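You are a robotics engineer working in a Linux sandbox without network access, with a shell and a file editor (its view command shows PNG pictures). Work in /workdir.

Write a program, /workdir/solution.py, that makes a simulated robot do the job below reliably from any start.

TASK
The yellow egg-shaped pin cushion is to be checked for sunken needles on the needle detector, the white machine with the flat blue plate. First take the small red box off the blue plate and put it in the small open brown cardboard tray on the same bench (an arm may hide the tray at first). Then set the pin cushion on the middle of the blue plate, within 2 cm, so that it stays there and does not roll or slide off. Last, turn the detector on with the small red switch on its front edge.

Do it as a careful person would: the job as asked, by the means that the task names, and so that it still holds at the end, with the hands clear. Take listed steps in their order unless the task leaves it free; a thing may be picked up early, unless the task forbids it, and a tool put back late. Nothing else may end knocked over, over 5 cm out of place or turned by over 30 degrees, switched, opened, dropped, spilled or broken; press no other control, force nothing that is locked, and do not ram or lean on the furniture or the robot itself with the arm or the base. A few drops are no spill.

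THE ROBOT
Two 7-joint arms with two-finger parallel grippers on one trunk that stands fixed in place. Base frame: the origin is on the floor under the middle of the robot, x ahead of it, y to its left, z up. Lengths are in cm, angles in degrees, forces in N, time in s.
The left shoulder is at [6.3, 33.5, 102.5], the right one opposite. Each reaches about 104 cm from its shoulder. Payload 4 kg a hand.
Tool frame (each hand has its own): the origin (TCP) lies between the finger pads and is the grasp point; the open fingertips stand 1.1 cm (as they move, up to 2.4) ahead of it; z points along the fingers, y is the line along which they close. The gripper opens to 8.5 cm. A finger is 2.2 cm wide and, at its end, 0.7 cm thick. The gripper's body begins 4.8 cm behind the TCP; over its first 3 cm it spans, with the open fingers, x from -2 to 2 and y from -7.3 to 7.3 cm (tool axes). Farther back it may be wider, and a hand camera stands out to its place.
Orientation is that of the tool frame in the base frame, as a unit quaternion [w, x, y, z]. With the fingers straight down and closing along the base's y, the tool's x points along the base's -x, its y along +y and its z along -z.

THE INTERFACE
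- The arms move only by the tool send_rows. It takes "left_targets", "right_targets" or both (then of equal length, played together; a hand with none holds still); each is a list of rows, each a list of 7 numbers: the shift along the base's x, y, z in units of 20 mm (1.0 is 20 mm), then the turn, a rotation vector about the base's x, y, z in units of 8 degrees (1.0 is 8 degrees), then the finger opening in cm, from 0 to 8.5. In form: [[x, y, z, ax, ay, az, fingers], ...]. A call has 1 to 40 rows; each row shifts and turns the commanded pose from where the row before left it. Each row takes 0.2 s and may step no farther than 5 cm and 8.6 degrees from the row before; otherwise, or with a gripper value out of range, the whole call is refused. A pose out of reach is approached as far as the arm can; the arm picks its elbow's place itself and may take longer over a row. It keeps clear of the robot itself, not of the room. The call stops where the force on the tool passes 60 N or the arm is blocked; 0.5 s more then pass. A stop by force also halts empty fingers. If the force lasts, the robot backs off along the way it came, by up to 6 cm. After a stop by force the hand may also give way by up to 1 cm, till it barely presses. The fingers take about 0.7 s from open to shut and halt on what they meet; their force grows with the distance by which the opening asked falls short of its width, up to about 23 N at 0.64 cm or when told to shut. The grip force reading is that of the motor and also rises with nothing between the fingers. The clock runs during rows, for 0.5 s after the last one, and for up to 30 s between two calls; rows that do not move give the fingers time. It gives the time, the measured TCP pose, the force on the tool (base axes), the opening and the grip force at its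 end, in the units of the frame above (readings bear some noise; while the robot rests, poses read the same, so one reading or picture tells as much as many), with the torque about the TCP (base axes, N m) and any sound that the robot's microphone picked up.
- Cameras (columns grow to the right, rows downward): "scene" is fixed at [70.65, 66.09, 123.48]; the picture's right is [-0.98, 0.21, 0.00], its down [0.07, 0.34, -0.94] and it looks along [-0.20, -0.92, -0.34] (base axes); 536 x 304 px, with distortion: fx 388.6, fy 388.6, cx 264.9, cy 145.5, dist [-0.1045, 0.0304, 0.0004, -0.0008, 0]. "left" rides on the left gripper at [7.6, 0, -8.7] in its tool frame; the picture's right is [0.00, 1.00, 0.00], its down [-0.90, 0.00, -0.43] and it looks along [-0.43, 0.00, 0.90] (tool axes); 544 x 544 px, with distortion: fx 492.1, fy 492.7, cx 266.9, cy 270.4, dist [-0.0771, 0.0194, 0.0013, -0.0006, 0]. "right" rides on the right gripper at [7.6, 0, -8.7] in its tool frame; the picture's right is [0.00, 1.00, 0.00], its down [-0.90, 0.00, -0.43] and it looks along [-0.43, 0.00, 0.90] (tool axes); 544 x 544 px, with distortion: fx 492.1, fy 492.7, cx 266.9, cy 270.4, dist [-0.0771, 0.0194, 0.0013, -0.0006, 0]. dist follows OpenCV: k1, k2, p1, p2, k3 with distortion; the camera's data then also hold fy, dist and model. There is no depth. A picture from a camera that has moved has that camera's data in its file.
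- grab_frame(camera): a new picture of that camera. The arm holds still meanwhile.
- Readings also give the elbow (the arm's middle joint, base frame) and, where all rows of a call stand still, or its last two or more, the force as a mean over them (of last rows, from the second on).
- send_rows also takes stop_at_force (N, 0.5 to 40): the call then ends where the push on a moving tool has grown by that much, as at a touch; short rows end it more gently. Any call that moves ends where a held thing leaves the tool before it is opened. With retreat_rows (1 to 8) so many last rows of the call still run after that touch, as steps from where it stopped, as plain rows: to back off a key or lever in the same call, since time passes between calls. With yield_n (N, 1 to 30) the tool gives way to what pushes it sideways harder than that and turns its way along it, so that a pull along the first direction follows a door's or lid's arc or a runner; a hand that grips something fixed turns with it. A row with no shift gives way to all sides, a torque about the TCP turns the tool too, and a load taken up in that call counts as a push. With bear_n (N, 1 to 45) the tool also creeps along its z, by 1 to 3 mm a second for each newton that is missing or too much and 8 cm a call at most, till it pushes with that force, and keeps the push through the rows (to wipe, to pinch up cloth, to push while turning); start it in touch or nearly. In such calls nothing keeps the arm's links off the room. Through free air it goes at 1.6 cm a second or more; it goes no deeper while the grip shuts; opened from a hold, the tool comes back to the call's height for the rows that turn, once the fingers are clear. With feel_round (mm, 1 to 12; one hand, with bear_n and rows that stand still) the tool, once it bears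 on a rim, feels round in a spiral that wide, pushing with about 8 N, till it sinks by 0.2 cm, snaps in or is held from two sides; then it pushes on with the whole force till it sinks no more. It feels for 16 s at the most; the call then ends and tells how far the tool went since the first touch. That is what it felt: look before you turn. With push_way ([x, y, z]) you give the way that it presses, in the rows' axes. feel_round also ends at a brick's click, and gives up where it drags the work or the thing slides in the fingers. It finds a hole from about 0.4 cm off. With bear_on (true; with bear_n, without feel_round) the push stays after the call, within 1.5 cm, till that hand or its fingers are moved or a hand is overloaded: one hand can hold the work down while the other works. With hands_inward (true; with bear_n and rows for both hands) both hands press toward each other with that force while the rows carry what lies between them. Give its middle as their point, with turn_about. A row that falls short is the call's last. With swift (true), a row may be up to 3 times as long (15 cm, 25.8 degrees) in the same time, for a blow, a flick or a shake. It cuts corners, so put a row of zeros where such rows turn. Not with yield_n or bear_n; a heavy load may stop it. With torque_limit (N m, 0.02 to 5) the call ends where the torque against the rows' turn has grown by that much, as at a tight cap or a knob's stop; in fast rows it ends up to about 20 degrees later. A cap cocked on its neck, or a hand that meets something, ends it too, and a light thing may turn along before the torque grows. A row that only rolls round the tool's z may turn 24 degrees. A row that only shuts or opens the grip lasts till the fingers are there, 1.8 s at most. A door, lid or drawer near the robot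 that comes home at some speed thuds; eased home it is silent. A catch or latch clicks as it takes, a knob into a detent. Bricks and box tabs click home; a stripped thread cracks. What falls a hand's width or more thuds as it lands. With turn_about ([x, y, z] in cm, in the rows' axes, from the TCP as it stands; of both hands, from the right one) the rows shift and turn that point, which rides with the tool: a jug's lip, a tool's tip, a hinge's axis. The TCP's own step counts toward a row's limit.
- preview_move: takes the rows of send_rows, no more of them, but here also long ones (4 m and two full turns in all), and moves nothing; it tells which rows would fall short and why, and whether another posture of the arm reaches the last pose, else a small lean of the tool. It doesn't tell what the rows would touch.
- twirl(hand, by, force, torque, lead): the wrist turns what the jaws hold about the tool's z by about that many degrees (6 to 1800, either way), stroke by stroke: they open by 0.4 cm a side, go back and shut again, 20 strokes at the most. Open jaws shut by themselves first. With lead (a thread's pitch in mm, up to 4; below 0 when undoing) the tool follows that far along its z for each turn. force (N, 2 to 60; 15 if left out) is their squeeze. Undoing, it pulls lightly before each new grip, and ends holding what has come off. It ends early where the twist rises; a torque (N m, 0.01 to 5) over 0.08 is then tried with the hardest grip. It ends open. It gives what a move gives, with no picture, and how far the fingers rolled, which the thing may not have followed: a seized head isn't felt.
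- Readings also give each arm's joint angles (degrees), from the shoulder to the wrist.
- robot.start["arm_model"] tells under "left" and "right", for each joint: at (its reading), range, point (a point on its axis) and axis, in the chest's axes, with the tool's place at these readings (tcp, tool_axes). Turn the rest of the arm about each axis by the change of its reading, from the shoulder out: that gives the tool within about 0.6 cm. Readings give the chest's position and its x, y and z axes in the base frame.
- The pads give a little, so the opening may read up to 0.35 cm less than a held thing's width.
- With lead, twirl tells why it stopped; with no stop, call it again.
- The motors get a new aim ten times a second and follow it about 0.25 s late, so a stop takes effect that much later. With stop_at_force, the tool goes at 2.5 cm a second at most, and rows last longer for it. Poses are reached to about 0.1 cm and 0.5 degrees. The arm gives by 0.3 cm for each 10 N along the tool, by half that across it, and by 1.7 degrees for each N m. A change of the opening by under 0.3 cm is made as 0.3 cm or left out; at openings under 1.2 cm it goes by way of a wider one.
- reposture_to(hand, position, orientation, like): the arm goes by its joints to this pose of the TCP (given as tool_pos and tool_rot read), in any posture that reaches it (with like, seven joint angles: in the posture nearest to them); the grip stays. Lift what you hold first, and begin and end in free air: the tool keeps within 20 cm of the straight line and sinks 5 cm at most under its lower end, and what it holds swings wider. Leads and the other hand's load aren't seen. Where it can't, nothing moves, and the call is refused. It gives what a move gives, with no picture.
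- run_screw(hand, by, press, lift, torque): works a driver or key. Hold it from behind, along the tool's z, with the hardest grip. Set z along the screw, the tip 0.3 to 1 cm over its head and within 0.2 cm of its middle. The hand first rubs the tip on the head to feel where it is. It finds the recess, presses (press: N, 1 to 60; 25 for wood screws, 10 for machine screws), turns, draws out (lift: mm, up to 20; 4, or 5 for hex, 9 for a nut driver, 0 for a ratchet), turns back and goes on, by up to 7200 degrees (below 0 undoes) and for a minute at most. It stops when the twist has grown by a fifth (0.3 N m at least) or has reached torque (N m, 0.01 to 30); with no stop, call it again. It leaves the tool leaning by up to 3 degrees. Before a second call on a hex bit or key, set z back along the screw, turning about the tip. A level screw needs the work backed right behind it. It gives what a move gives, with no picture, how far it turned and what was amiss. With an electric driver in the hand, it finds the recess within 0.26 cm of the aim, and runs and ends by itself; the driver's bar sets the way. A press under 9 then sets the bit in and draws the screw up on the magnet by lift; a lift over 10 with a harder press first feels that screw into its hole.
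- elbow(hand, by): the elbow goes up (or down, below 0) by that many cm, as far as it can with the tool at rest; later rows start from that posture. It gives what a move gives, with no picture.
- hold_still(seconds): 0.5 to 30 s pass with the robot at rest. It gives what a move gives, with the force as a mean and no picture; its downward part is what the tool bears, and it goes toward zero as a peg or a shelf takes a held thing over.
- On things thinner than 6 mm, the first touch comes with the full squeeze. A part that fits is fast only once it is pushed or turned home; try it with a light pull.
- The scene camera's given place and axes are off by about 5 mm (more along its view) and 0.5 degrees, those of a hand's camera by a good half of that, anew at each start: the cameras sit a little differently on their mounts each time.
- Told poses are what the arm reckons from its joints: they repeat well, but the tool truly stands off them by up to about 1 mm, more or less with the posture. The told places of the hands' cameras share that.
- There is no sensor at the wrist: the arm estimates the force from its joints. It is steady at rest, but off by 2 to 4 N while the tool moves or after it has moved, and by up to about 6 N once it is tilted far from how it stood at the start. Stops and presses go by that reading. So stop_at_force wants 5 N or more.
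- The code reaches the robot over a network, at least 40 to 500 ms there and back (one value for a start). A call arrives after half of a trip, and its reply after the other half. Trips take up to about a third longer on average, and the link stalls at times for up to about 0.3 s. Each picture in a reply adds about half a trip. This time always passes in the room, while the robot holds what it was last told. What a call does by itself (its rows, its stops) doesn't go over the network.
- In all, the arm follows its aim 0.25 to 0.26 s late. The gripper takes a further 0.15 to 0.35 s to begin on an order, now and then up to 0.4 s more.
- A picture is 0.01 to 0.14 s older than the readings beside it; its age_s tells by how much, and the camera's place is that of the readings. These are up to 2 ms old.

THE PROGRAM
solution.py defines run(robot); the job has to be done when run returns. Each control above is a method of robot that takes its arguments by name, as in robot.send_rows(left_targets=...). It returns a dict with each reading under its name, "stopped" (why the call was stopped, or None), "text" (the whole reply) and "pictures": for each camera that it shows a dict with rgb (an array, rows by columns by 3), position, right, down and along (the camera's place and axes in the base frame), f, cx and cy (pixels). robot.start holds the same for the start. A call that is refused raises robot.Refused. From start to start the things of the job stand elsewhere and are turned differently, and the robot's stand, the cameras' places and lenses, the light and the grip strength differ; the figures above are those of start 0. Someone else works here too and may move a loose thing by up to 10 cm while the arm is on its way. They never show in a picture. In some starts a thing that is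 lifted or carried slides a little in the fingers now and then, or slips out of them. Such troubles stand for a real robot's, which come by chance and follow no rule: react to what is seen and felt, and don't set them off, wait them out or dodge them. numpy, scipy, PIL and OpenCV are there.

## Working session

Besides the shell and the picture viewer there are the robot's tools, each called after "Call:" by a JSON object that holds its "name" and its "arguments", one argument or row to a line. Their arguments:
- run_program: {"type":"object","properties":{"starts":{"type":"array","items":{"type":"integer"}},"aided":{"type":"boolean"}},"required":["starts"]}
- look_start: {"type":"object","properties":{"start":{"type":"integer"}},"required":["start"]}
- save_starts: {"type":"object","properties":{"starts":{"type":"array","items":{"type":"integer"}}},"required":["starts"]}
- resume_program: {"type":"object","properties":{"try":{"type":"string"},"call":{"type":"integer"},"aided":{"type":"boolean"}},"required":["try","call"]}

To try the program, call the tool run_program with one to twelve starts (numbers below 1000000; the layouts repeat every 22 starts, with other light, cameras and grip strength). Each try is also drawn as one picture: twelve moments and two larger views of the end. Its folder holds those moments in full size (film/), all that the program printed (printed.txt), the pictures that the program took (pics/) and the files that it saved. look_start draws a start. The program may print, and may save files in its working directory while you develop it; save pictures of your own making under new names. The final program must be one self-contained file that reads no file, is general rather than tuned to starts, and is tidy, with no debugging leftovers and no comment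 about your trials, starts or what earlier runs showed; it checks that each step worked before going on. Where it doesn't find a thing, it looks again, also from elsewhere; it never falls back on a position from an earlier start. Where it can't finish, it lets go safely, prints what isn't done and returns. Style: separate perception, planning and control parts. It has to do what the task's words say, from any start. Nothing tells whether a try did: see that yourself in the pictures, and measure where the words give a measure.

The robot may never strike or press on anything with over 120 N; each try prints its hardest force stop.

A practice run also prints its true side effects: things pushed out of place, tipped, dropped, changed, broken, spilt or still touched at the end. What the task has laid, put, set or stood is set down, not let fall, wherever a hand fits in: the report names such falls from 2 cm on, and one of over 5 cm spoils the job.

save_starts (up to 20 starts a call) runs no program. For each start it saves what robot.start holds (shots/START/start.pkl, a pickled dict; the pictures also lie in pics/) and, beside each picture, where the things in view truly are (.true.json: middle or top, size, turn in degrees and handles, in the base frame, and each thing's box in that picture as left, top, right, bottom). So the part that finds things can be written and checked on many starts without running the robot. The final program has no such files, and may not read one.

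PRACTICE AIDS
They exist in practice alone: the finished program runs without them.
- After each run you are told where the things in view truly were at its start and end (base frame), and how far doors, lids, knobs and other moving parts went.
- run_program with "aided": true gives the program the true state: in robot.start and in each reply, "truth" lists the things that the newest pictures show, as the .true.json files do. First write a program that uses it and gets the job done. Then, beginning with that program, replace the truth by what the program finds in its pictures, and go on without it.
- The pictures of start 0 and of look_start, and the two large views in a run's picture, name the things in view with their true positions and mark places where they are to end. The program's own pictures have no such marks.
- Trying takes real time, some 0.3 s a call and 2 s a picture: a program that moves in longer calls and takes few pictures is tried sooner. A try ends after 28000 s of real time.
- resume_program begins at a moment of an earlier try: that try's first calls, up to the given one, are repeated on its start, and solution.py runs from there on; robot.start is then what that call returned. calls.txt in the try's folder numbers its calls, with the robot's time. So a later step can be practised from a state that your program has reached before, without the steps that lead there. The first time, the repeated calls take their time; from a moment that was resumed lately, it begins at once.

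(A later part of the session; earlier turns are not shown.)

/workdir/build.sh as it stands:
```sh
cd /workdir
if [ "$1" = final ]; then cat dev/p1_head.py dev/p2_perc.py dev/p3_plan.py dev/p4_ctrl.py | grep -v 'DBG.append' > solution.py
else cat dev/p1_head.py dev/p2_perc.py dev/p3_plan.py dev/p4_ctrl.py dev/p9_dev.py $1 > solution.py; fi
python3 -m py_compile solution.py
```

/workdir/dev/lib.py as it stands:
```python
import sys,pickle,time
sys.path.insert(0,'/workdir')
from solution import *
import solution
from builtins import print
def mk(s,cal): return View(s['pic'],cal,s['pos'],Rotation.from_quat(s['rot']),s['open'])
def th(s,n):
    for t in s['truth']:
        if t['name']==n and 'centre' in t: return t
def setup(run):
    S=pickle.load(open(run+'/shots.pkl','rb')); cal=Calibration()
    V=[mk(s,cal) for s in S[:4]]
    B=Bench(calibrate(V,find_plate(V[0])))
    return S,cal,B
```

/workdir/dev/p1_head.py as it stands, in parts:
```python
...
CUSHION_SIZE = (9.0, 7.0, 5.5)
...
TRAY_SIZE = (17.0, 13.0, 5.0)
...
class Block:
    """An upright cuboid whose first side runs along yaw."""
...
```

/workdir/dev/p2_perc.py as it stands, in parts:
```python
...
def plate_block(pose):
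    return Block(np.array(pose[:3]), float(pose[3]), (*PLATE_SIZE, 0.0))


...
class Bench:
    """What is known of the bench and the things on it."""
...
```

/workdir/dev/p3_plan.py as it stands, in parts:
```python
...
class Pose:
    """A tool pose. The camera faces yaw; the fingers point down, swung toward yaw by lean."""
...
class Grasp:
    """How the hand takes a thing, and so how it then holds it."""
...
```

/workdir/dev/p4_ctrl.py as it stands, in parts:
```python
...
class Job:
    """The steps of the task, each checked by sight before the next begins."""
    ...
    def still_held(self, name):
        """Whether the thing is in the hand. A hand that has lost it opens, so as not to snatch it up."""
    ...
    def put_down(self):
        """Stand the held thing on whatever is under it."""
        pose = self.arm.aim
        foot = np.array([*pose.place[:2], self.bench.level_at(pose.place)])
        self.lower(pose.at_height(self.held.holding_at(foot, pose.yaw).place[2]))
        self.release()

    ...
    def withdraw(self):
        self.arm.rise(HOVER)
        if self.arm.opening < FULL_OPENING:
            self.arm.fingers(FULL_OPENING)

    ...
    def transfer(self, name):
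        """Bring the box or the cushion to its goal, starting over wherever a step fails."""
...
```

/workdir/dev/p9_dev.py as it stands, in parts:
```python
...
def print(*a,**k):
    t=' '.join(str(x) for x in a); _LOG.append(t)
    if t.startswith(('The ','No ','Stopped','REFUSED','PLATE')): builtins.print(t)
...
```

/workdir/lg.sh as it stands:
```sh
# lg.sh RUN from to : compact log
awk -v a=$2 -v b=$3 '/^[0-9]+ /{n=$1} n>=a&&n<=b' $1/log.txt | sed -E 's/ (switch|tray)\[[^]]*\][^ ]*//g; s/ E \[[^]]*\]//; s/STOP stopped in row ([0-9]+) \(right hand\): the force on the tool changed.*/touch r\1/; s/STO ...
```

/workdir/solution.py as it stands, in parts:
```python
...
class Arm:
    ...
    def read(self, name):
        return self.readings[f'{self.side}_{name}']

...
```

Call:
{"name": "run_program", "arguments": {
  "starts": [28,29,32,33],
  "aided": true
}}

```text
start 28: the program ran to its end; ended at 241 s after 82 calls; force stops 0; side effects: none; picture: runs/017_start28/film.png
truly, at the start (base frame, cm): hook box middle [73.5, -40.0, 84.1], turned -90.0 degrees; bits tray top [58.0, -2.0, 78.5], turned -90.0 degrees; pin cushion middle [61.9, -17.5, 80.7], turned 65.0 degrees; needle detector plate top [73.5, -40.0, 83.0], turned -90.0 degrees; needle detector power switch middle [54.9, -50.0, 80.1], turned to -0.0 degrees (shut 0.0, open 50.0); bits tray middle [58.0, -2.0, 80.5], turned -90.0 degrees; jacket on a hanger middle [22.6, -72.1, 109.1], turned -92.0 degrees; ribbon winder zero key middle [70.7, -11.0, 81.0], slid to -0.0 (shut 0.0, open 0.4); ribbon winder crank middle [81.8, -2.0, 90.5], turned to 0.0 degrees (shut 0.0, open 360.0); empty spool middle [56.0, 13.0, 79.2], turned -90.0 degrees; take-up turntable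 middle [78.5, -11.0, 83.9], turned to 0.0 degrees (shut 0.0, open 360.0); jacket on a hanger middle [14.6, -72.2, 109.1], turned -89.0 degrees; ribbon winder middle [78.5, -2.0, 82.7], turned -90.0 degrees; work ticket middle [51.5, -28.0, 78.1], its own corners [[49.5, -24.2, 78.0], [48.5, -31.1, 78.0], [53.5, -31.8, 78.0], [54.5, -24.9, 78.0]], 100% lying open; shirt button middle [54.3, 20.8, 78.5], turned -43.0 degrees; skirt on a hanger middle [8.6, -72.1, 112.9], turned -90.0 degrees
truly, at the end (base frame, cm): hook box middle [57.7, -2.2, 79.4], turned -90.0 degrees; bits tray top [58.0, -2.0, 78.5], turned -90.0 degrees; pin cushion middle [73.2, -39.9, 85.7], turned -62.0 degrees; needle detector plate top [73.5, -40.0, 83.0], turned -90.0 degrees; needle detector power switch middle [54.9, -50.0, 81.5], turned to 49.7 degrees (shut 0.0, open 50.0); needle detector middle [78.5, -40.0, 84.2], turned -90.0 degrees; sixth row fourth notion drawer middle [98.7, -33.7, 117.0], slid to 0.0 (shut 0.0, open 12.8); sixth row fifth notion drawer middle [98.7, -47.5, 117.0], slid to 0.0 (shut 0.0, open 12.8); fifth row fourth notion drawer middle [98.7, -33.7, 126.3], slid to 0.0 (shut 0.0, open 12.8); fifth row fifth notion drawer middle [98.7, -47.5, 126.3], slid to 0.0 (shut 0.0, open 12.8); work ticket middle [51.5, -28.0, 78.1], its own corners [[49.5, -24.2, 78.0], [48.5, -31.1, 78.0], [53.5, -31.8, 78.0], [54.5, -24.9, 78.0]], 100% lying open; sixth row third notion drawer middle [98.7, -19.9, 117.0], slid to 0.0 (shut 0.0, open 12.8); sixth row sixth notion drawer middle [98.7, -61.3, 117.0], slid to 0.0 (shut 0.0, open 12.8); take-up turntable middle [78.5, -11.0, 83.9], turned to 0.0 degrees (shut 0.0, open 360.0); ribbon winder zero key middle [70.7, -11.0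, 81.0], slid to -0.0 (shut 0.0, open 0.4); fifth row third notion drawer middle [98.7, -19.9, 126.3], slid to 0.0 (shut 0.0, open 12.8)
truly, parts that move: needle detector power switch turns from 0 (shut) to 50 (open) degrees: -0 at the start, -0 to 49.7 on the way, 49.7 at the end; ribbon winder zero key slides from 0 (shut) to 4 (open) mm: -0 at the start, -0 to -0 on the way, -0 at the end; ribbon winder crank turns from 0 (shut) to 360 (open) degrees: 0 at the start, 0 to 0 on the way, 0 at the end; take-up turntable turns from 0 (shut) to 360 (open) degrees: 0 at the start, 0 to 0 on the way, 0 at the end; sixth row fourth notion drawer slides from 0 (shut) to 128 (open) mm: 0 at the start, 0 to 0 on the way, 0 at the end; sixth row fifth notion drawer slides from 0 (shut) to 128 (open) mm: 0 at the start, 0 to 0 on the way, 0 at the end; sixth row third notion drawer slides from 0 (shut) to 128 (open) mm: 0 at the start, 0 to 0 on the way, 0 at the end; fifth row fourth notion drawer slides from 0 (shut) to 128 (open) mm: 0 at the start, 0 to 0 on the way, 0 at the end

start 29: the program ran to its end; ended at 224 s after 80 calls; force stops 0; side effects: none; picture: runs/017_start29/film.png
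truly, at the start (base frame, cm): hook box middle [73.5, -40.0, 84.1], turned -90.0 degrees; bits tray top [58.0, -2.0, 78.5], turned -90.0 degrees; pin cushion middle [56.7, -18.0, 80.7], turned 104.0 degrees; needle detector plate top [73.5, -40.0, 83.0], turned -90.0 degrees; needle detector power switch middle [54.9, -50.0, 80.1], turned to -0.0 degrees (shut 0.0, open 50.0); jacket on a hanger middle [22.7, -72.1, 109.1], turned -92.0 degrees; bits tray middle [58.0, -2.0, 80.5], turned -90.0 degrees; jacket on a hanger middle [14.6, -72.2, 109.1], turned -89.0 degrees; ribbon winder zero key middle [70.7, -11.0, 81.0], slid to -0.0 (shut 0.0, open 0.4); ribbon winder crank middle [81.8, -2.0, 90.5], turned to 0.0 degrees (shut 0.0, open 360.0); empty spool middle [56.0, 13.0, 79.2], turned -90.0 degrees; take-up turntable middle [78.5, -11.0, 83.9], turned to 0.0 degrees (shut 0.0, open 360.0); ribbon winder middle [78.5, -2.0, 82.7], turned -90.0 degrees; skirt on a hanger middle [8.6, -72.1, 112.9], turned -90.0 degrees; work ticket middle [51.5, -28.0, 78.1], its own corners [[49.5, -24.2, 78.0], [48.5, -31.1, 78.0], [53.5, -31.8, 78.0], [54.5, -24.9, 78.0]], 100% lying open; shirt button middle [54.3, 20.8, 78.5], turned -43.0 degrees
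truly, at the end (base frame, cm): hook box middle [58.1, -2.2, 79.4], turned -90.0 degrees; bits tray top [58.0, -2.0, 78.5], turned -90.0 degrees; pin cushion middle [73.6, -40.1, 85.7], turned 86.0 degrees; needle detector plate top [73.5, -40.0, 83.0], turned -90.0 degrees; needle detector power switch middle [54.9, -50.0, 81.5], turned to 48.3 degrees (shut 0.0, open 50.0); needle detector middle [78.5, -40.0, 84.2], turned -90.0 degrees; sixth row fourth notion drawer middle [98.7, -33.7, 117.0], slid to 0.0 (shut 0.0, open 12.8); sixth row fifth notion drawer middle [98.7, -47.5, 117.0], slid to 0.0 (shut 0.0, open 12.8); fifth row fourth notion drawer middle [98.7, -33.7, 126.3], slid to 0.0 (shut 0.0, open 12.8); fifth row fifth notion drawer middle [98.7, -47.5, 126.3], slid to 0.0 (shut 0.0, open 12.8); sixth row third notion drawer middle [98.7, -19.9, 117.0], slid to 0.0 (shut 0.0, open 12.8); work ticket middle [51.5, -28.0, 78.1], its own corners [[49.5, -24.2, 78.0], [48.5, -31.1, 78.0], [53.5, -31.8, 78.0], [54.5, -24.9, 78.0]], 100% lying open; sixth row sixth notion drawer middle [98.7, -61.3, 117.0], slid to 0.0 (shut 0.0, open 12.8); take-up turntable middle [78.5, -11.0, 83.9], turned to 0.0 degrees (shut 0.0, open 360.0); ribbon winder zero key middle [70.7, -11.0, 81.0], slid to -0.0 (shut 0.0, open 0.4); fifth row third notion drawer middle [98.7, -19.9, 126.3], slid to 0.0 (shut 0.0, open 12.8)
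truly, parts that move: needle detector power switch turns from 0 (shut) to 50 (open) degrees: -0 at the start, -0 to 48.3 on the way, 48.3 at the end; ribbon winder zero key slides from 0 (shut) to 4 (open) mm: -0 at the start, -0 to -0 on the way, -0 at the end; ribbon winder crank turns from 0 (shut) to 360 (open) degrees: 0 at the start, 0 to 0 on the way, 0 at the end; take-up turntable turns from 0 (shut) to 360 (open) degrees: 0 at the start, 0 to 0 on the way, 0 at the end; sixth row fourth notion drawer slides from 0 (shut) to 128 (open) mm: 0 at the start, 0 to 0 on the way, 0 at the end; sixth row fifth notion drawer slides from 0 (shut) to 128 (open) mm: 0 at the start, 0 to 0 on the way, 0 at the end; sixth row third notion drawer slides from 0 (shut) to 128 (open) mm: 0 at the start, 0 to 0 on the way, 0 at the end; fifth row fourth notion drawer slides from 0 (shut) to 128 (open) mm: 0 at the start, 0 to 0 on the way, 0 at the end

start 32: the program ran to its end; ended at 194 s after 78 calls; force stops 0; side effects: none; picture: runs/017_start32/film.png
truly, at the start (base frame, cm): hook box middle [73.5, -35.0, 84.1], turned -90.0 degrees; pin cushion middle [54.6, -14.8, 80.7], turned 81.0 degrees; needle detector plate top [73.5, -35.0, 83.0], turned -90.0 degrees; jacket on a hanger middle [14.6, -67.3, 109.1], turned -89.0 degrees; jacket on a hanger middle [22.7, -66.9, 109.1], turned -92.0 degrees; skirt on a hanger middle [8.6, -67.1, 112.9], turned -90.0 degrees; skirt on a hanger middle [2.7, -67.0, 112.9], turned -88.0 degrees; skirt on a hanger middle [-2.6, -67.1, 112.9], turned -90.0 degrees; shirt button middle [54.3, 32.2, 78.5], turned -4.0 degrees; shirt button middle [54.3, 29.0, 78.5], turned -86.0 degrees; shirt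 button middle [54.3, 25.8, 78.5], turned -43.0 degrees; button dish middle [56.0, 29.0, 78.6], turned -90.0 degrees; blouse cuff middle [53.8, 48.0, 78.0], its own corners [[49.3, 41.0, 78.0], [58.3, 41.0, 78.0], [58.3, 55.0, 78.0], [49.3, 55.0, 78.0]], 100% lying open
truly, at the end (base frame, cm): hook box middle [55.0, 6.1, 79.4], turned 3.0 degrees; pin cushion middle [73.5, -34.8, 85.7], turned 89.0 degrees; needle detector plate top [73.5, -35.0, 83.0], turned -90.0 degrees; needle detector power switch middle [54.9, -45.0, 81.5], turned to 48.5 degrees (shut 0.0, open 50.0); needle detector middle [78.5, -35.0, 84.2], turned -90.0 degrees; sixth row fourth notion drawer middle [98.7, -28.7, 117.0], slid to 0.0 (shut 0.0, open 12.8); sixth row fifth notion drawer middle [98.7, -42.5, 117.0], slid to 0.0 (shut 0.0, open 12.8); fifth row fourth notion drawer middle [98.7, -28.7, 126.3], slid to 0.0 (shut 0.0, open 12.8); fifth row fifth notion drawer middle [98.7, -42.5, 126.3], slid to 0.0 (shut 0.0, open 12.8); sixth row third notion drawer middle [98.7, -14.9, 117.0], slid to 0.0 (shut 0.0, open 12.8); work ticket middle [51.5, -23.0, 78.1], its own corners [[49.5, -19.2, 78.0], [48.5, -26.1, 78.0], [53.5, -26.8, 78.0], [54.5, -19.9, 78.0]], 100% lying open; sixth row sixth notion drawer middle [98.7, -56.3, 117.0], slid to 0.0 (shut 0.0, open 12.8); take-up turntable middle [78.5, -6.0, 83.9], turned to 0.0 degrees (shut 0.0, open 360.0); ribbon winder zero key middle [70.7, -6.0, 81.0], slid to -0.0 (shut 0.0, open 0.4); fifth row third notion drawer middle [98.7, -14.9, 126.3], slid to 0.0 (shut 0.0, open 12.8); fifth row sixth notion drawer middle [98.7, -56.3, 126.3], slid to 0.0 (shut 0.0, open 12.8)
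truly, parts that move: needle detector power switch turns from 0 (shut) to 50 (open) degrees: -0 at the start, -0 to 48.5 on the way, 48.5 at the end; ribbon winder zero key slides from 0 (shut) to 4 (open) mm: -0 at the start, -0 to -0 on the way, -0 at the end; take-up turntable turns from 0 (shut) to 360 (open) degrees: 0 at the start, 0 to 0 on the way, 0 at the end; sixth row fourth notion drawer slides from 0 (shut) to 128 (open) mm: 0 at the start, 0 to 0 on the way, 0 at the end; sixth row fifth notion drawer slides from 0 (shut) to 128 (open) mm: 0 at the start, 0 to 0 on the way, 0 at the end; sixth row third notion drawer slides from 0 (shut) to 128 (open) mm: 0 at the start, 0 to 0 on the way, 0 at the end; ribbon winder crank turns from 0 (shut) to 360 (open) degrees: 0 at the start, 0 to 0 on the way, 0 at the end; fifth row fourth notion drawer slides from 0 (shut) to 128 (open) mm: 0 at the start, 0 to 0 on the way, 0 at the end

start 33: the program ran to its end; ended at 218 s after 79 calls; force stops 0; side effects: none; picture: runs/017_start33/film.png
truly, at the start (base frame, cm): hook box middle [73.5, -40.0, 84.1], turned -90.0 degrees; bits tray top [58.0, -2.0, 78.5], turned -90.0 degrees; pin cushion middle [51.9, -18.4, 80.7], turned -44.0 degrees; needle detector plate top [73.5, -40.0, 83.0], turned -90.0 degrees; needle detector power switch middle [54.9, -50.0, 80.1], turned to -0.0 degrees (shut 0.0, open 50.0); jacket on a hanger middle [22.7, -72.1, 109.1], turned -92.0 degrees; jacket on a hanger middle [14.6, -72.2, 109.1], turned -89.0 degrees; skirt on a hanger middle [8.6, -72.1, 112.9], turned -90.0 degrees; bagged skirt middle [64.0, -69.0, 79.6], turned -87.0 degrees; bits tray middle [58.0, -2.0, 80.5], turned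 -90.0 degrees; empty spool middle [56.0, 13.0, 79.2], turned -90.0 degrees; skirt on a hanger middle [2.7, -72.0, 112.9], turned -88.0 degrees; work ticket middle [51.5, -28.0, 78.1], its own corners [[49.5, -24.2, 78.0], [48.5, -31.1, 78.0], [53.5, -31.8, 78.0], [54.5, -24.9, 78.0]], 100% lying open; shirt button middle [54.3, 20.8, 78.5], turned -43.0 degrees; blazer button middle [57.7, 20.8, 78.5], turned -60.0 degrees; ribbon winder zero key middle [70.7, -11.0, 81.0], slid to -0.0 (shut 0.0, open 0.4)
truly, at the end (base frame, cm): hook box middle [57.9, -1.7, 79.4], turned -90.0 degrees; bits tray top [58.0, -2.0, 78.5], turned -90.0 degrees; pin cushion middle [73.4, -39.7, 85.7], turned -92.0 degrees; needle detector plate top [73.5, -40.0, 83.0], turned -90.0 degrees; needle detector power switch middle [54.9, -50.0, 81.5], turned to 48.3 degrees (shut 0.0, open 50.0); needle detector middle [78.5, -40.0, 84.2], turned -90.0 degrees; sixth row fourth notion drawer middle [98.7, -33.7, 117.0], slid to 0.0 (shut 0.0, open 12.8); sixth row fifth notion drawer middle [98.7, -47.5, 117.0], slid to 0.0 (shut 0.0, open 12.8); fifth row fourth notion drawer middle [98.7, -33.7, 126.3], slid to 0.0 (shut 0.0, open 12.8); fifth row fifth notion drawer middle [98.7, -47.5, 126.3], slid to 0.0 (shut 0.0, open 12.8); sixth row third notion drawer middle [98.7, -19.9, 117.0], slid to 0.0 (shut 0.0, open 12.8); work ticket middle [51.5, -28.0, 78.1], its own corners [[49.5, -24.2, 78.0], [48.5, -31.1, 78.0], [53.5, -31.8, 78.0], [54.5, -24.9, 78.0]], 100% lying open; sixth row sixth notion drawer middle [98.7, -61.3, 117.0], slid to 0.0 (shut 0.0, open 12.8); take-up turntable middle [78.5, -11.0, 83.9], turned to 0.0 degrees (shut 0.0, open 360.0); ribbon winder zero key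 middle [70.7, -11.0, 81.0], slid to -0.0 (shut 0.0, open 0.4); fifth row third notion drawer middle [98.7, -19.9, 126.3], slid to 0.0 (shut 0.0, open 12.8)
truly, parts that move: needle detector power switch turns from 0 (shut) to 50 (open) degrees: -0 at the start, -0 to 48.5 on the way, 48.3 at the end; ribbon winder zero key slides from 0 (shut) to 4 (open) mm: -0 at the start, -0 to -0 on the way, -0 at the end; take-up turntable turns from 0 (shut) to 360 (open) degrees: 0 at the start, 0 to 0 on the way, 0 at the end; sixth row fourth notion drawer slides from 0 (shut) to 128 (open) mm: 0 at the start, 0 to 0 on the way, 0 at the end; sixth row fifth notion drawer slides from 0 (shut) to 128 (open) mm: 0 at the start, 0 to 0 on the way, 0 at the end; sixth row third notion drawer slides from 0 (shut) to 128 (open) mm: 0 at the start, 0 to 0 on the way, 0 at the end; ribbon winder crank turns from 0 (shut) to 360 (open) degrees: 0 at the start, 0 to 0 on the way, 0 at the end; fifth row fourth notion drawer slides from 0 (shut) to 128 (open) mm: 0 at the start, 0 to 0 on the way, 0 at the end
```

```bash
cd /workdir && cat > dev/x_recatch.py <<'EOF'

def _run(robot):
    job=Job(robot); arm=job.arm
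    arm.calibration.cast=np.array(CAST); arm.calibration.mount=np.array(MOUNT)
    B=job.bench=Bench(plate_block(PLATE))
    B.tray=Block(np.array([57.9,-2,80.4]),90,TRAY_SIZE); B.winder=Block(np.array([78.5,-2,80.9]),90,(28,16,5.8))
    B.cushion=Block(np.array([61.77,-17.56,80.63]),154,CUSHION_SIZE)
    job.held=Grasp(B.cushion,Pose(np.array([61.85,-17.62,80.23]),-38,15),7.8,7.2,4.9)
    arm.opening=4.9
    print('The held',job.still_held('cushion'))
    job.put_down(); job.withdraw()
    job.transfer('cushion')
EOF
python3 - <<'EOF'
import sys; sys.path.insert(0,'dev')
from lib import *
S,cal,B=setup('runs/016_start28')
open('dev/x_recatch.py','a').write(f"CAST={cal.cast.tolist()}\nMOUNT={cal.mount.tolist()}\nPLATE={[*B.plate.centre.tolist(),B.plate.yaw]}\n")
EOF
bash build.sh dev/x_recatch.py
```

```text
(no output)
```

Call:
{"name": "resume_program", "arguments": {
  "try": "016_start28",
  "call": 49,
  "aided": true
}}

```text
start 28: the program ran to its end; ended at 194 s after 28 calls; force stops 0; side effects: none; picture: runs/018_start28/film.png
truly, at the start (base frame, cm): hook box middle [73.5, -40.0, 84.1], turned -90.0 degrees; bits tray top [58.0, -2.0, 78.5], turned -90.0 degrees; pin cushion middle [61.9, -17.5, 80.7], turned 65.0 degrees; needle detector plate top [73.5, -40.0, 83.0], turned -90.0 degrees; needle detector power switch middle [54.9, -50.0, 80.1], turned to -0.0 degrees (shut 0.0, open 50.0); bits tray middle [58.0, -2.0, 80.5], turned -90.0 degrees; jacket on a hanger middle [22.6, -72.1, 109.1], turned -92.0 degrees; ribbon winder zero key middle [70.7, -11.0, 81.0], slid to -0.0 (shut 0.0, open 0.4); ribbon winder crank middle [81.8, -2.0, 90.5], turned to 0.0 degrees (shut 0.0, open 360.0); empty spool middle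 [56.0, 13.0, 79.2], turned -90.0 degrees; take-up turntable middle [78.5, -11.0, 83.9], turned to 0.0 degrees (shut 0.0, open 360.0); jacket on a hanger middle [14.6, -72.2, 109.1], turned -89.0 degrees; ribbon winder middle [78.5, -2.0, 82.7], turned -90.0 degrees; work ticket middle [51.5, -28.0, 78.1], its own corners [[49.5, -24.2, 78.0], [48.5, -31.1, 78.0], [53.5, -31.8, 78.0], [54.5, -24.9, 78.0]], 100% lying open; shirt button middle [54.3, 20.8, 78.5], turned -43.0 degrees; skirt on a hanger middle [8.6, -72.1, 112.9], turned -90.0 degrees
truly, at the end (base frame, cm): hook box middle [57.8, -1.9, 79.4], turned -90.0 degrees; bits tray top [58.0, -2.0, 78.5], turned -90.0 degrees; pin cushion middle [73.4, -40.0, 85.7], turned 96.0 degrees; needle detector plate top [73.5, -40.0, 83.0], turned -90.0 degrees; needle detector power switch middle [54.9, -50.0, 80.1], turned to -0.0 degrees (shut 0.0, open 50.0); needle detector middle [78.5, -40.0, 84.2], turned -90.0 degrees; sixth row fourth notion drawer middle [98.7, -33.7, 117.0], slid to 0.0 (shut 0.0, open 12.8); sixth row fifth notion drawer middle [98.7, -47.5, 117.0], slid to 0.0 (shut 0.0, open 12.8); work ticket middle [51.5, -28.0, 78.1], its own corners [[49.5, -24.2, 78.0], [48.5, -31.1, 78.0], [53.5, -31.8, 78.0], [54.5, -24.9, 78.0]], 100% lying open; take-up turntable middle [78.5, -11.0, 83.9], turned to 0.0 degrees (shut 0.0, open 360.0); fifth row fourth notion drawer middle [98.7, -33.7, 126.3], slid to 0.0 (shut 0.0, open 12.8); fifth row fifth notion drawer middle [98.7, -47.5, 126.3], slid to 0.0 (shut 0.0, open 12.8); ribbon winder zero key middle [70.7, -11.0, 81.0], slid to -0.0 (shut 0.0, open 0.4); sixth row third notion drawer middle [98.7, -19.9, 117.0], slid to 0.0 (shut 0.0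, open 12.8); sixth row sixth notion drawer middle [98.7, -61.3, 117.0], slid to 0.0 (shut 0.0, open 12.8); bagged skirt middle [64.0, -69.0, 79.6], turned -87.0 degrees
truly, parts that move: needle detector power switch turns from 0 (shut) to 50 (open) degrees: -0 at the start, -0 to -0 on the way, -0 at the end; ribbon winder zero key slides from 0 (shut) to 4 (open) mm: -0 at the start, -0 to -0 on the way, -0 at the end; ribbon winder crank turns from 0 (shut) to 360 (open) degrees: 0 at the start, 0 to 0 on the way, 0 at the end; take-up turntable turns from 0 (shut) to 360 (open) degrees: 0 at the start, 0 to 0 on the way, 0 at the end; sixth row fourth notion drawer slides from 0 (shut) to 128 (open) mm: 0 at the start, 0 to 0 on the way, 0 at the end; sixth row fifth notion drawer slides from 0 (shut) to 128 (open) mm: 0 at the start, 0 to 0 on the way, 0 at the end; sixth row third notion drawer slides from 0 (shut) to 128 (open) mm: 0 at the start, 0 to 0 on the way, 0 at the end; fifth row fourth notion drawer slides from 0 (shut) to 128 (open) mm: 0 at the start, 0 to 0 on the way, 0 at the end
The held True
```

```bash
cd /workdir && bash lg.sh runs/018_start28 0 14 | sed -E 's/ box\[[^]]*\][^ ]*//' | cut -c1-110; bash build.sh
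```

```text
1 send 130.9 [61.77, -17.63, 83.58] F [-1.1, 2.3, -2.0] op 5.07 5.3 
2 hold 132.9 [61.77, -17.63, 83.58] F [-0.9, 2.3, -1.9] op 5.07 5.3 
The held True
3 send 134.4 [61.81, -17.64, 83.11] F [-1.7, 2.2, -0.7] op 5.07 6.0 touch r4
4 send 136.1 [61.77, -17.62, 83.07] F [-0.8, 2.5, 1.3] op 5.07 5.5 touch r5
5 send 138.8 [61.77, -17.62, 83.08] F [-0.7, 2.6, 1.1] op 7.84 0.0 
6 send 141.0 [61.74, -17.6, 93.14] F [0.8, 1.1, -0.3] op 7.84 0.0 
7 send 142.6 [61.74, -17.62, 93.11] F [0.7, 1.0, -0.5] op 8.5 0.1 
8 repo 145.8 [58.02, -17.52, 102.42] F [-0.2, 1.0, -0.8] op 8.5 0.1 
9 PIC0 cushion[62.0, -17.9, 80.7]58.0/0
 cushion B[ 61.83 -17.95 80.63] 147 [9. 7. 5.5] 
 plan_grasp G P[ 61.91 -18.02 80.23] -45 15 op 8.5 w 7.2 firm True 
10 repo 153.7 [61.95, -18.08, 90.19] F [-0.1, 1.0, 0.3] op 8.5 0.0 
11 PIC1 cushion[62.0, -17.9, 80.7]58.0/0
 cushion B[ 61.89 -17.92 80.63] 146 [9. 7. 5.5] 
 plan_grasp G P[ 61.96 -18. 80.23] -46 15 op 8.5 w 7.2 firm True 
12 send 157.8 [61.92, -17.98, 90.25] F [-0.6, 1.4, 0.3] op 8.5 0.1 
13 send 162.7 [61.9, -17.93, 80.22] F [-0.1, 2.1, 2.4] op 8.5 0.1 
14 PIC2 cushion[62.0, -17.9, 80.7]58.0/0
 agreement 0.98 
```

```bash
cd /workdir && bash build.sh final && wc -l solution.py && awk 'length>118{print FILENAME": "FNR": "length}' solution.py; grep -n "DBG\|pickle\|open(" solution.py; python3 -m pyflakes solution.py 2>&1 | head; python3 -m pycodestyle --max-line-length=120 solution.py 2>&1 | head; grep -n -B3 "^# =====" solution.py | head -50; python3 - <<'EOF'
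import ast,re
src=open('/workdir/solution.py').read()
t=ast.parse(src)
names=[n.name for n in ast.walk(t) if isinstance(n,(ast.FunctionDef,ast.ClassDef))]+[x.id for n in t.body if isinstance(n,ast.Assign) for x in n.targets if isinstance(x,ast.Name)]
print('unused:',[n for n in names if len(re.findall(r'\b'+n+r'\b',src))<2])
EOF
```

```text
1260 solution.py
python3.13: No module named pyflakes
python3.13: No module named pycodestyle
12-from scipy.optimize import least_squares
13-from scipy.spatial.transform import Rotation
14-
15:# ======================================================================================
16-# Shapes of the things and of the hand
17:# ======================================================================================
--
109-    return [(np.array(a), np.array(b)) for a, b in finger + mirrored]
110-
111-
112:# ======================================================================================
113-# Perception
114:# ======================================================================================
--
545-        return [block for block in blocks if block]
546-
547-
548:# ======================================================================================
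549-# Planning
550:# ======================================================================================
--
816-                 plate.yaw, first_lean - angle) for angle in np.linspace(0, sweep, 17)]
817-
818-
819:# ======================================================================================
820-# Control
821:# ======================================================================================
unused: ['run']
```

Call:
{"name": "run_program", "arguments": {
  "starts": [12,13,14,15,16]
}}

```text
start 12: the program ran to its end; ended at 226 s after 88 calls; force stops 0; side effects: none; picture: runs/019_start12/film.png
truly, at the start (base frame, cm): hook box middle [73.5, -40.0, 84.1], turned -90.0 degrees; bits tray top [58.0, -2.0, 78.5], turned -90.0 degrees; pin cushion middle [56.9, -17.3, 80.7], turned -176.0 degrees; needle detector plate top [73.5, -40.0, 83.0], turned -90.0 degrees; needle detector power switch middle [54.9, -50.0, 80.1], turned to -0.0 degrees (shut 0.0, open 50.0); bits tray middle [58.0, -2.0, 80.5], turned -90.0 degrees; jacket on a hanger middle [22.6, -72.1, 109.1], turned -92.0 degrees; ribbon winder zero key middle [70.7, -11.0, 81.0], slid to -0.0 (shut 0.0, open 0.4); ribbon winder crank middle [81.8, -2.0, 90.5], turned to 0.0 degrees (shut 0.0, open 360.0); work ticket middle [51.5, -28.0, 78.1], its own corners [[49.5, -24.2, 78.0], [48.5, -31.1, 78.0], [53.5, -31.8, 78.0], [54.5, -24.9, 78.0]], 100% lying open; empty spool middle [56.0, 13.0, 79.2], turned -90.0 degrees; take-up turntable middle [78.5, -11.0, 83.9], turned to 0.0 degrees (shut 0.0, open 360.0); ribbon winder middle [78.5, -2.0, 82.7], turned -90.0 degrees; jacket on a hanger middle [14.6, -72.2, 109.1], turned -89.0 degrees; bagged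 skirt middle [64.0, -69.0, 79.6], turned -87.0 degrees; skirt on a hanger middle [8.6, -72.1, 112.9], turned -90.0 degrees
truly, at the end (base frame, cm): hook box middle [57.8, -2.3, 79.4], turned -90.0 degrees; bits tray top [58.0, -2.0, 78.5], turned -90.0 degrees; pin cushion middle [73.7, -40.1, 85.7], turned 85.0 degrees; needle detector plate top [73.5, -40.0, 83.0], turned -90.0 degrees; needle detector power switch middle [54.9, -50.0, 81.5], turned to 49.8 degrees (shut 0.0, open 50.0); needle detector middle [78.5, -40.0, 84.2], turned -90.0 degrees; sixth row fourth notion drawer middle [98.7, -33.7, 117.0], slid to 0.0 (shut 0.0, open 12.8); sixth row fifth notion drawer middle [98.7, -47.5, 117.0], slid to 0.0 (shut 0.0, open 12.8); fifth row fourth notion drawer middle [98.7, -33.7, 126.3], slid to 0.0 (shut 0.0, open 12.8); fifth row fifth notion drawer middle [98.7, -47.5, 126.3], slid to 0.0 (shut 0.0, open 12.8); sixth row third notion drawer middle [98.7, -19.9, 117.0], slid to 0.0 (shut 0.0, open 12.8); work ticket middle [51.5, -28.0, 78.1], its own corners [[49.5, -24.2, 78.0], [48.5, -31.1, 78.0], [53.5, -31.8, 78.0], [54.5, -24.9, 78.0]], 100% lying open; sixth row sixth notion drawer middle [98.7, -61.3, 117.0], slid to 0.0 (shut 0.0, open 12.8); take-up turntable middle [78.5, -11.0, 83.9], turned to 0.0 degrees (shut 0.0, open 360.0); ribbon winder zero key middle [70.7, -11.0, 81.0], slid to -0.0 (shut 0.0, open 0.4); fifth row third notion drawer middle [98.7, -19.9, 126.3], slid to 0.0 (shut 0.0, open 12.8)
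truly, parts that move: needle detector power switch turns from 0 (shut) to 50 (open) degrees: -0 at the start, -0 to 49.8 on the way, 49.8 at the end; ribbon winder zero key slides from 0 (shut) to 4 (open) mm: -0 at the start, -0 to -0 on the way, -0 at the end; ribbon winder crank turns from 0 (shut) to 360 (open) degrees: 0 at the start, 0 to 0 on the way, 0 at the end; take-up turntable turns from 0 (shut) to 360 (open) degrees: 0 at the start, 0 to 0 on the way, 0 at the end; sixth row fourth notion drawer slides from 0 (shut) to 128 (open) mm: 0 at the start, 0 to 0 on the way, 0 at the end; sixth row fifth notion drawer slides from 0 (shut) to 128 (open) mm: 0 at the start, 0 to 0 on the way, 0 at the end; sixth row third notion drawer slides from 0 (shut) to 128 (open) mm: 0 at the start, 0 to 0 on the way, 0 at the end; fifth row fourth notion drawer slides from 0 (shut) to 128 (open) mm: 0 at the start, 0 to 0 on the way, 0 at the end
Done: find the detector.
The hand met something on its way down to the box.
Done: put the red box in the tray.
Done: set the pin cushion on the middle of the plate.
Done: turn the detector on.
Done: make sure that the pin cushion has stayed in place.

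start 13: the program ran to its end; ended at 204 s after 79 calls; force stops 0; side effects: none; picture: runs/019_start13/film.png
truly, at the start (base frame, cm): hook box middle [78.5, -40.0, 84.1], turned -90.0 degrees; bits tray top [60.4, -0.5, 78.5], turned -177.0 degrees; pin cushion middle [61.5, -16.4, 80.7], turned 106.0 degrees; needle detector plate top [78.5, -40.0, 83.0], turned -90.0 degrees; needle detector power switch middle [59.9, -50.0, 80.1], turned to -0.0 degrees (shut 0.0, open 50.0); jacket on a hanger middle [27.6, -72.1, 109.1], turned -92.0 degrees; jacket on a hanger middle [19.6, -72.2, 109.1], turned -89.0 degrees; skirt on a hanger middle [13.6, -72.1, 112.9], turned -90.0 degrees; bits tray middle [60.4, -0.5, 80.5], turned -177.0 degrees; skirt on a hanger middle [7.7, -72.0, 112.9], turned -88.0 degrees; bagged skirt middle [69.0, -69.0, 79.6], turned -87.0 degrees; empty spool middle [61.0, 13.0, 79.2], turned -90.0 degrees; skirt on a hanger middle [2.4, -72.1, 112.9], turned -90.0 degrees; work ticket middle [56.5, -28.0, 78.1], its own corners [[54.5, -24.2, 78.0], [53.5, -31.1, 78.0], [58.5, -31.8, 78.0], [59.5, -24.9, 78.0]], 100% lying open
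truly, at the end (base frame, cm): hook box middle [60.4, -0.8, 79.4], turned -180.0 degrees; bits tray top [60.4, -0.5, 78.5], turned -177.0 degrees; pin cushion middle [78.5, -40.2, 85.7], turned 86.0 degrees; needle detector plate top [78.5, -40.0, 83.0], turned -90.0 degrees; needle detector power switch middle [59.9, -50.0, 81.5], turned to 50.0 degrees (shut 0.0, open 50.0); needle detector middle [83.5, -40.0, 84.2], turned -90.0 degrees; sixth row fourth notion drawer middle [103.7, -33.7, 117.0], slid to 0.0 (shut 0.0, open 12.8); sixth row fifth notion drawer middle [103.7, -47.5, 117.0], slid to 0.0 (shut 0.0, open 12.8); fifth row fourth notion drawer middle [103.7, -33.7, 126.3], slid to 0.0 (shut 0.0, open 12.8); fifth row fifth notion drawer middle [103.7, -47.5, 126.3], slid to 0.0 (shut 0.0, open 12.8); sixth row third notion drawer middle [103.7, -19.9, 117.0], slid to 0.0 (shut 0.0, open 12.8); work ticket middle [56.5, -28.0, 78.1], its own corners [[54.5, -24.2, 78.0], [53.5, -31.1, 78.0], [58.5, -31.8, 78.0], [59.5, -24.9, 78.0]], 100% lying open; sixth row sixth notion drawer middle [103.7, -61.3, 117.0], slid to 0.0 (shut 0.0, open 12.8); take-up turntable middle [83.5, -11.0, 83.9], turned to 0.0 degrees (shut 0.0, open 360.0); ribbon winder zero key middle [75.7, -11.0, 81.0], slid to -0.0 (shut 0.0, open 0.4); fifth row third notion drawer middle [103.7, -19.9, 126.3], slid to 0.0 (shut 0.0, open 12.8)
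truly, parts that move: needle detector power switch turns from 0 (shut) to 50 (open) degrees: -0 at the start, -0 to 50 on the way, 50 at the end; ribbon winder zero key slides from 0 (shut) to 4 (open) mm: -0 at the start, -0 to -0 on the way, -0 at the end; take-up turntable turns from 0 (shut) to 360 (open) degrees: 0 at the start, 0 to 0 on the way, 0 at the end; sixth row fourth notion drawer slides from 0 (shut) to 128 (open) mm: 0 at the start, 0 to 0 on the way, 0 at the end; sixth row fifth notion drawer slides from 0 (shut) to 128 (open) mm: 0 at the start, 0 to 0 on the way, 0 at the end; sixth row third notion drawer slides from 0 (shut) to 128 (open) mm: 0 at the start, 0 to 0 on the way, 0 at the end; ribbon winder crank turns from 0 (shut) to 360 (open) degrees: 0 at the start, 0 to 0 on the way, 0 at the end; fifth row fourth notion drawer slides from 0 (shut) to 128 (open) mm: 0 at the start, 0 to 0 on the way, 0 at the end
Done: find the detector.
Done: put the red box in the tray.
Done: set the pin cushion on the middle of the plate.
Done: turn the detector on.
Done: make sure that the pin cushion has stayed in place.

start 14: the program ran to its end; ended at 206 s after 79 calls; force stops 0; side effects: none; picture: runs/019_start14/film.png
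truly, at the start (base frame, cm): hook box middle [78.5, -45.0, 84.1], turned -90.0 degrees; bits tray top [63.0, -7.0, 78.5], turned -90.0 degrees; pin cushion middle [66.6, -22.0, 80.7], turned 71.0 degrees; needle detector plate top [78.5, -45.0, 83.0], turned -90.0 degrees; needle detector power switch middle [59.9, -55.0, 80.1], turned to -0.0 degrees (shut 0.0, open 50.0); jacket on a hanger middle [27.6, -77.1, 109.1], turned -92.0 degrees; bits tray middle [63.0, -7.0, 80.5], turned -90.0 degrees; empty spool middle [61.0, 8.0, 79.2], turned -90.0 degrees; jacket on a hanger middle [19.6, -77.2, 109.1], turned -89.0 degrees; ribbon winder zero key middle [75.7, -16.0, 81.0], slid to -0.0 (shut 0.0, open 0.4); bagged skirt middle [69.0, -74.0, 79.6], turned -87.0 degrees; shirt button middle [59.3, 15.8, 78.5], turned -43.0 degrees; ribbon winder crank middle [86.8, -7.0, 90.5], turned to 0.0 degrees (shut 0.0, open 360.0); blazer button middle [62.7, 15.8, 78.5], turned -60.0 degrees; work ticket middle [56.5, -33.0, 78.1], its own corners [[54.5, -29.2, 78.0], [53.5, -36.1, 78.0], [58.5, -36.8, 78.0], [59.5, -29.9, 78.0]], 100% lying open; shirt button middle [59.3, 19.0, 78.5], turned -86.0 degrees
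truly, at the end (base frame, cm): hook box middle [63.1, -7.1, 79.4], turned -90.0 degrees; bits tray top [63.0, -7.0, 78.5], turned -90.0 degrees; pin cushion middle [78.7, -45.1, 85.7], turned 117.0 degrees; needle detector plate top [78.5, -45.0, 83.0], turned -90.0 degrees; needle detector power switch middle [59.9, -55.0, 81.5], turned to 48.2 degrees (shut 0.0, open 50.0); needle detector middle [83.5, -45.0, 84.2], turned -90.0 degrees; sixth row fourth notion drawer middle [103.7, -38.7, 117.0], slid to 0.0 (shut 0.0, open 12.8); sixth row fifth notion drawer middle [103.7, -52.5, 117.0], slid to 0.0 (shut 0.0, open 12.8); fifth row fourth notion drawer middle [103.7, -38.7, 126.3], slid to 0.0 (shut 0.0, open 12.8); fifth row fifth notion drawer middle [103.7, -52.5, 126.3], slid to 0.0 (shut 0.0, open 12.8); sixth row third notion drawer middle [103.7, -24.9, 117.0], slid to 0.0 (shut 0.0, open 12.8); work ticket middle [56.5, -33.0, 78.1], its own corners [[54.5, -29.2, 78.0], [53.5, -36.1, 78.0], [58.5, -36.8, 78.0], [59.5, -29.9, 78.0]], 100% lying open; sixth row sixth notion drawer middle [103.7, -66.3, 117.0], slid to 0.0 (shut 0.0, open 12.8); take-up turntable middle [83.5, -16.0, 83.9], turned to 0.0 degrees (shut 0.0, open 360.0); ribbon winder zero key middle [75.7, -16.0, 81.0], slid to -0.0 (shut 0.0, open 0.4); fifth row third notion drawer middle [103.7, -24.9, 126.3], slid to 0.0 (shut 0.0, open 12.8)
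truly, parts that move: needle detector power switch turns from 0 (shut) to 50 (open) degrees: -0 at the start, -0 to 48.2 on the way, 48.2 at the end; ribbon winder zero key slides from 0 (shut) to 4 (open) mm: -0 at the start, -0 to -0 on the way, -0 at the end; ribbon winder crank turns from 0 (shut) to 360 (open) degrees: 0 at the start, 0 to 0 on the way, 0 at the end; take-up turntable turns from 0 (shut) to 360 (open) degrees: 0 at the start, 0 to 0 on the way, 0 at the end; sixth row fourth notion drawer slides from 0 (shut) to 128 (open) mm: 0 at the start, 0 to 0 on the way, 0 at the end; sixth row fifth notion drawer slides from 0 (shut) to 128 (open) mm: 0 at the start, 0 to 0 on the way, 0 at the end; sixth row third notion drawer slides from 0 (shut) to 128 (open) mm: 0 at the start, 0 to 0 on the way, 0 at the end; fifth row fourth notion drawer slides from 0 (shut) to 128 (open) mm: 0 at the start, 0 to 0 on the way, 0 at the end
Done: find the detector.
Done: put the red box in the tray.
Done: set the pin cushion on the middle of the plate.
Done: turn the detector on.
Done: make sure that the pin cushion has stayed in place.

start 15: the program ran to its end; ended at 209 s after 79 calls; force stops 0; side effects: none; picture: runs/019_start15/film.png
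truly, at the start (base frame, cm): hook box middle [73.5, -40.0, 84.1], turned -90.0 degrees; bits tray top [58.0, -2.0, 78.5], turned -90.0 degrees; pin cushion middle [56.5, -17.4, 80.7], turned -169.0 degrees; needle detector plate top [73.5, -40.0, 83.0], turned -90.0 degrees; needle detector power switch middle [54.9, -50.0, 80.1], turned to -0.0 degrees (shut 0.0, open 50.0); bits tray middle [58.0, -2.0, 80.5], turned -90.0 degrees; ribbon winder zero key middle [70.7, -11.0, 81.0], slid to -0.0 (shut 0.0, open 0.4); jacket on a hanger middle [22.6, -72.1, 109.1], turned -92.0 degrees; ribbon winder crank middle [81.8, -2.0, 90.5], turned to 0.0 degrees (shut 0.0, open 360.0); take-up turntable middle [78.5, -11.0, 83.9], turned to 0.0 degrees (shut 0.0, open 360.0); empty spool middle [56.0, 13.0, 79.2], turned -90.0 degrees; bagged skirt middle [64.0, -69.0, 79.6], turned -87.0 degrees; work ticket middle [51.5, -28.0, 78.1], its own corners [[49.5, -24.2, 78.0], [48.5, -31.1, 78.0], [53.5, -31.8, 78.0], [54.5, -24.9, 78.0]], 100% lying open; ribbon winder middle [78.5, -2.0, 82.7], turned -90.0 degrees; jacket on a hanger middle [14.6, -72.2, 109.1], turned -89.0 degrees; shirt button middle [54.3, 20.8, 78.5], turned -43.0 degrees
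truly, at the end (base frame, cm): hook box middle [58.1, -1.8, 79.4], turned -90.0 degrees; bits tray top [58.0, -2.0, 78.5], turned -90.0 degrees; pin cushion middle [73.8, -39.9, 85.7], turned -97.0 degrees; needle detector plate top [73.5, -40.0, 83.0], turned -90.0 degrees; needle detector power switch middle [54.9, -50.0, 81.5], turned to 49.9 degrees (shut 0.0, open 50.0); needle detector middle [78.5, -40.0, 84.2], turned -90.0 degrees; sixth row fourth notion drawer middle [98.7, -33.7, 117.0], slid to 0.0 (shut 0.0, open 12.8); sixth row fifth notion drawer middle [98.7, -47.5, 117.0], slid to 0.0 (shut 0.0, open 12.8); fifth row fourth notion drawer middle [98.7, -33.7, 126.3], slid to 0.0 (shut 0.0, open 12.8); fifth row fifth notion drawer middle [98.7, -47.5, 126.3], slid to 0.0 (shut 0.0, open 12.8); sixth row third notion drawer middle [98.7, -19.9, 117.0], slid to 0.0 (shut 0.0, open 12.8); sixth row sixth notion drawer middle [98.7, -61.3, 117.0], slid to 0.0 (shut 0.0, open 12.8); work ticket middle [51.5, -28.0, 78.1], its own corners [[49.5, -24.2, 78.0], [48.5, -31.1, 78.0], [53.5, -31.8, 78.0], [54.5, -24.9, 78.0]], 100% lying open; take-up turntable middle [78.5, -11.0, 83.9], turned to 0.0 degrees (shut 0.0, open 360.0); ribbon winder zero key middle [70.7, -11.0, 81.0], slid to -0.0 (shut 0.0, open 0.4); fifth row third notion drawer middle [98.7, -19.9, 126.3], slid to 0.0 (shut 0.0, open 12.8)
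truly, parts that move: needle detector power switch turns from 0 (shut) to 50 (open) degrees: -0 at the start, -0 to 50 on the way, 49.9 at the end; ribbon winder zero key slides from 0 (shut) to 4 (open) mm: -0 at the start, -0 to -0 on the way, -0 at the end; ribbon winder crank turns from 0 (shut) to 360 (open) degrees: 0 at the start, 0 to 0 on the way, 0 at the end; take-up turntable turns from 0 (shut) to 360 (open) degrees: 0 at the start, 0 to 0 on the way, 0 at the end; sixth row fourth notion drawer slides from 0 (shut) to 128 (open) mm: 0 at the start, 0 to 0 on the way, 0 at the end; sixth row fifth notion drawer slides from 0 (shut) to 128 (open) mm: 0 at the start, 0 to 0 on the way, 0 at the end; sixth row third notion drawer slides from 0 (shut) to 128 (open) mm: 0 at the start, 0 to 0 on the way, 0 at the end; fifth row fourth notion drawer slides from 0 (shut) to 128 (open) mm: 0 at the start, 0 to 0 on the way, 0 at the end
Done: find the detector.
Done: put the red box in the tray.
Done: set the pin cushion on the middle of the plate.
Done: turn the detector on.
Done: make sure that the pin cushion has stayed in place.

start 16: the program ran to its end; ended at 223 s after 85 calls; force stops 0; side effects: none; picture: runs/019_start16/film.png
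truly, at the start (base frame, cm): hook box middle [78.5, -45.0, 84.1], turned -90.0 degrees; bits tray top [59.1, -4.7, 78.5], turned -178.0 degrees; pin cushion middle [65.7, -21.9, 80.7], turned -106.0 degrees; needle detector plate top [78.5, -45.0, 83.0], turned -90.0 degrees; needle detector power switch middle [59.9, -55.0, 80.1], turned to -0.0 degrees (shut 0.0, open 50.0); bits tray middle [59.1, -4.7, 80.5], turned -178.0 degrees; jacket on a hanger middle [27.7, -77.1, 109.1], turned -92.0 degrees; jacket on a hanger middle [19.6, -77.2, 109.1], turned -89.0 degrees; skirt on a hanger middle [13.6, -77.1, 112.9], turned -90.0 degrees; empty spool middle [61.0, 8.0, 79.2], turned -90.0 degrees; skirt on a hanger middle [7.7, -77.0, 112.9], turned -88.0 degrees; work ticket middle [56.5, -33.0, 78.1], its own corners [[54.5, -29.2, 78.0], [53.5, -36.1, 78.0], [58.5, -36.8, 78.0], [59.5, -29.9, 78.0]], 100% lying open; shirt button middle [59.3, 15.8, 78.5], turned -43.0 degrees
truly, at the end (base frame, cm): hook box middle [59.2, -4.9, 79.4], turned -177.0 degrees; bits tray top [59.1, -4.7, 78.5], turned -178.0 degrees; pin cushion middle [78.5, -45.1, 85.7], turned -99.0 degrees; needle detector plate top [78.5, -45.0, 83.0], turned -90.0 degrees; needle detector power switch middle [59.9, -55.0, 81.5], turned to 50.0 degrees (shut 0.0, open 50.0); needle detector middle [83.5, -45.0, 84.2], turned -90.0 degrees; sixth row fourth notion drawer middle [103.7, -38.7, 117.0], slid to 0.0 (shut 0.0, open 12.8); sixth row fifth notion drawer middle [103.7, -52.5, 117.0], slid to 0.0 (shut 0.0, open 12.8); fifth row fourth notion drawer middle [103.7, -38.7, 126.3], slid to 0.0 (shut 0.0, open 12.8); fifth row fifth notion drawer middle [103.7, -52.5, 126.3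], slid to 0.0 (shut 0.0, open 12.8); sixth row third notion drawer middle [103.7, -24.9, 117.0], slid to 0.0 (shut 0.0, open 12.8); sixth row sixth notion drawer middle [103.7, -66.3, 117.0], slid to 0.0 (shut 0.0, open 12.8); work ticket middle [56.5, -33.0, 78.1], its own corners [[54.5, -29.2, 78.0], [53.5, -36.1, 78.0], [58.5, -36.8, 78.0], [59.5, -29.9, 78.0]], 100% lying open; take-up turntable middle [83.5, -16.0, 83.9], turned to 0.0 degrees (shut 0.0, open 360.0); ribbon winder zero key middle [75.7, -16.0, 81.0], slid to -0.0 (shut 0.0, open 0.4); fifth row third notion drawer middle [103.7, -24.9, 126.3], slid to 0.0 (shut 0.0, open 12.8)
truly, parts that move: needle detector power switch turns from 0 (shut) to 50 (open) degrees: -0 at the start, -0 to 50 on the way, 50 at the end; ribbon winder zero key slides from 0 (shut) to 4 (open) mm: -0 at the start, -0 to -0 on the way, -0 at the end; take-up turntable turns from 0 (shut) to 360 (open) degrees: 0 at the start, 0 to 0 on the way, 0 at the end; sixth row fourth notion drawer slides from 0 (shut) to 128 (open) mm: 0 at the start, 0 to 0 on the way, 0 at the end; sixth row fifth notion drawer slides from 0 (shut) to 128 (open) mm: 0 at the start, 0 to 0 on the way, 0 at the end; sixth row third notion drawer slides from 0 (shut) to 128 (open) mm: 0 at the start, 0 to 0 on the way, 0 at the end; ribbon winder crank turns from 0 (shut) to 360 (open) degrees: 0 at the start, 0 to 0 on the way, 0 at the end; fifth row fourth notion drawer slides from 0 (shut) to 128 (open) mm: 0 at the start, 0 to 0 on the way, 0 at the end
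Done: find the detector.
Done: put the red box in the tray.
Done: set the pin cushion on the middle of the plate.
Done: turn the detector on.
Done: make sure that the pin cushion has stayed in place.
```

```bash
cd /workdir && cmp solution.py runs/019_start12/solution.py && echo same && ls runs | tail -6 && cp solution.py dev/final_v1.py
```

```text
same
018_start28
019_start12
019_start13
019_start14
019_start15
019_start16
```

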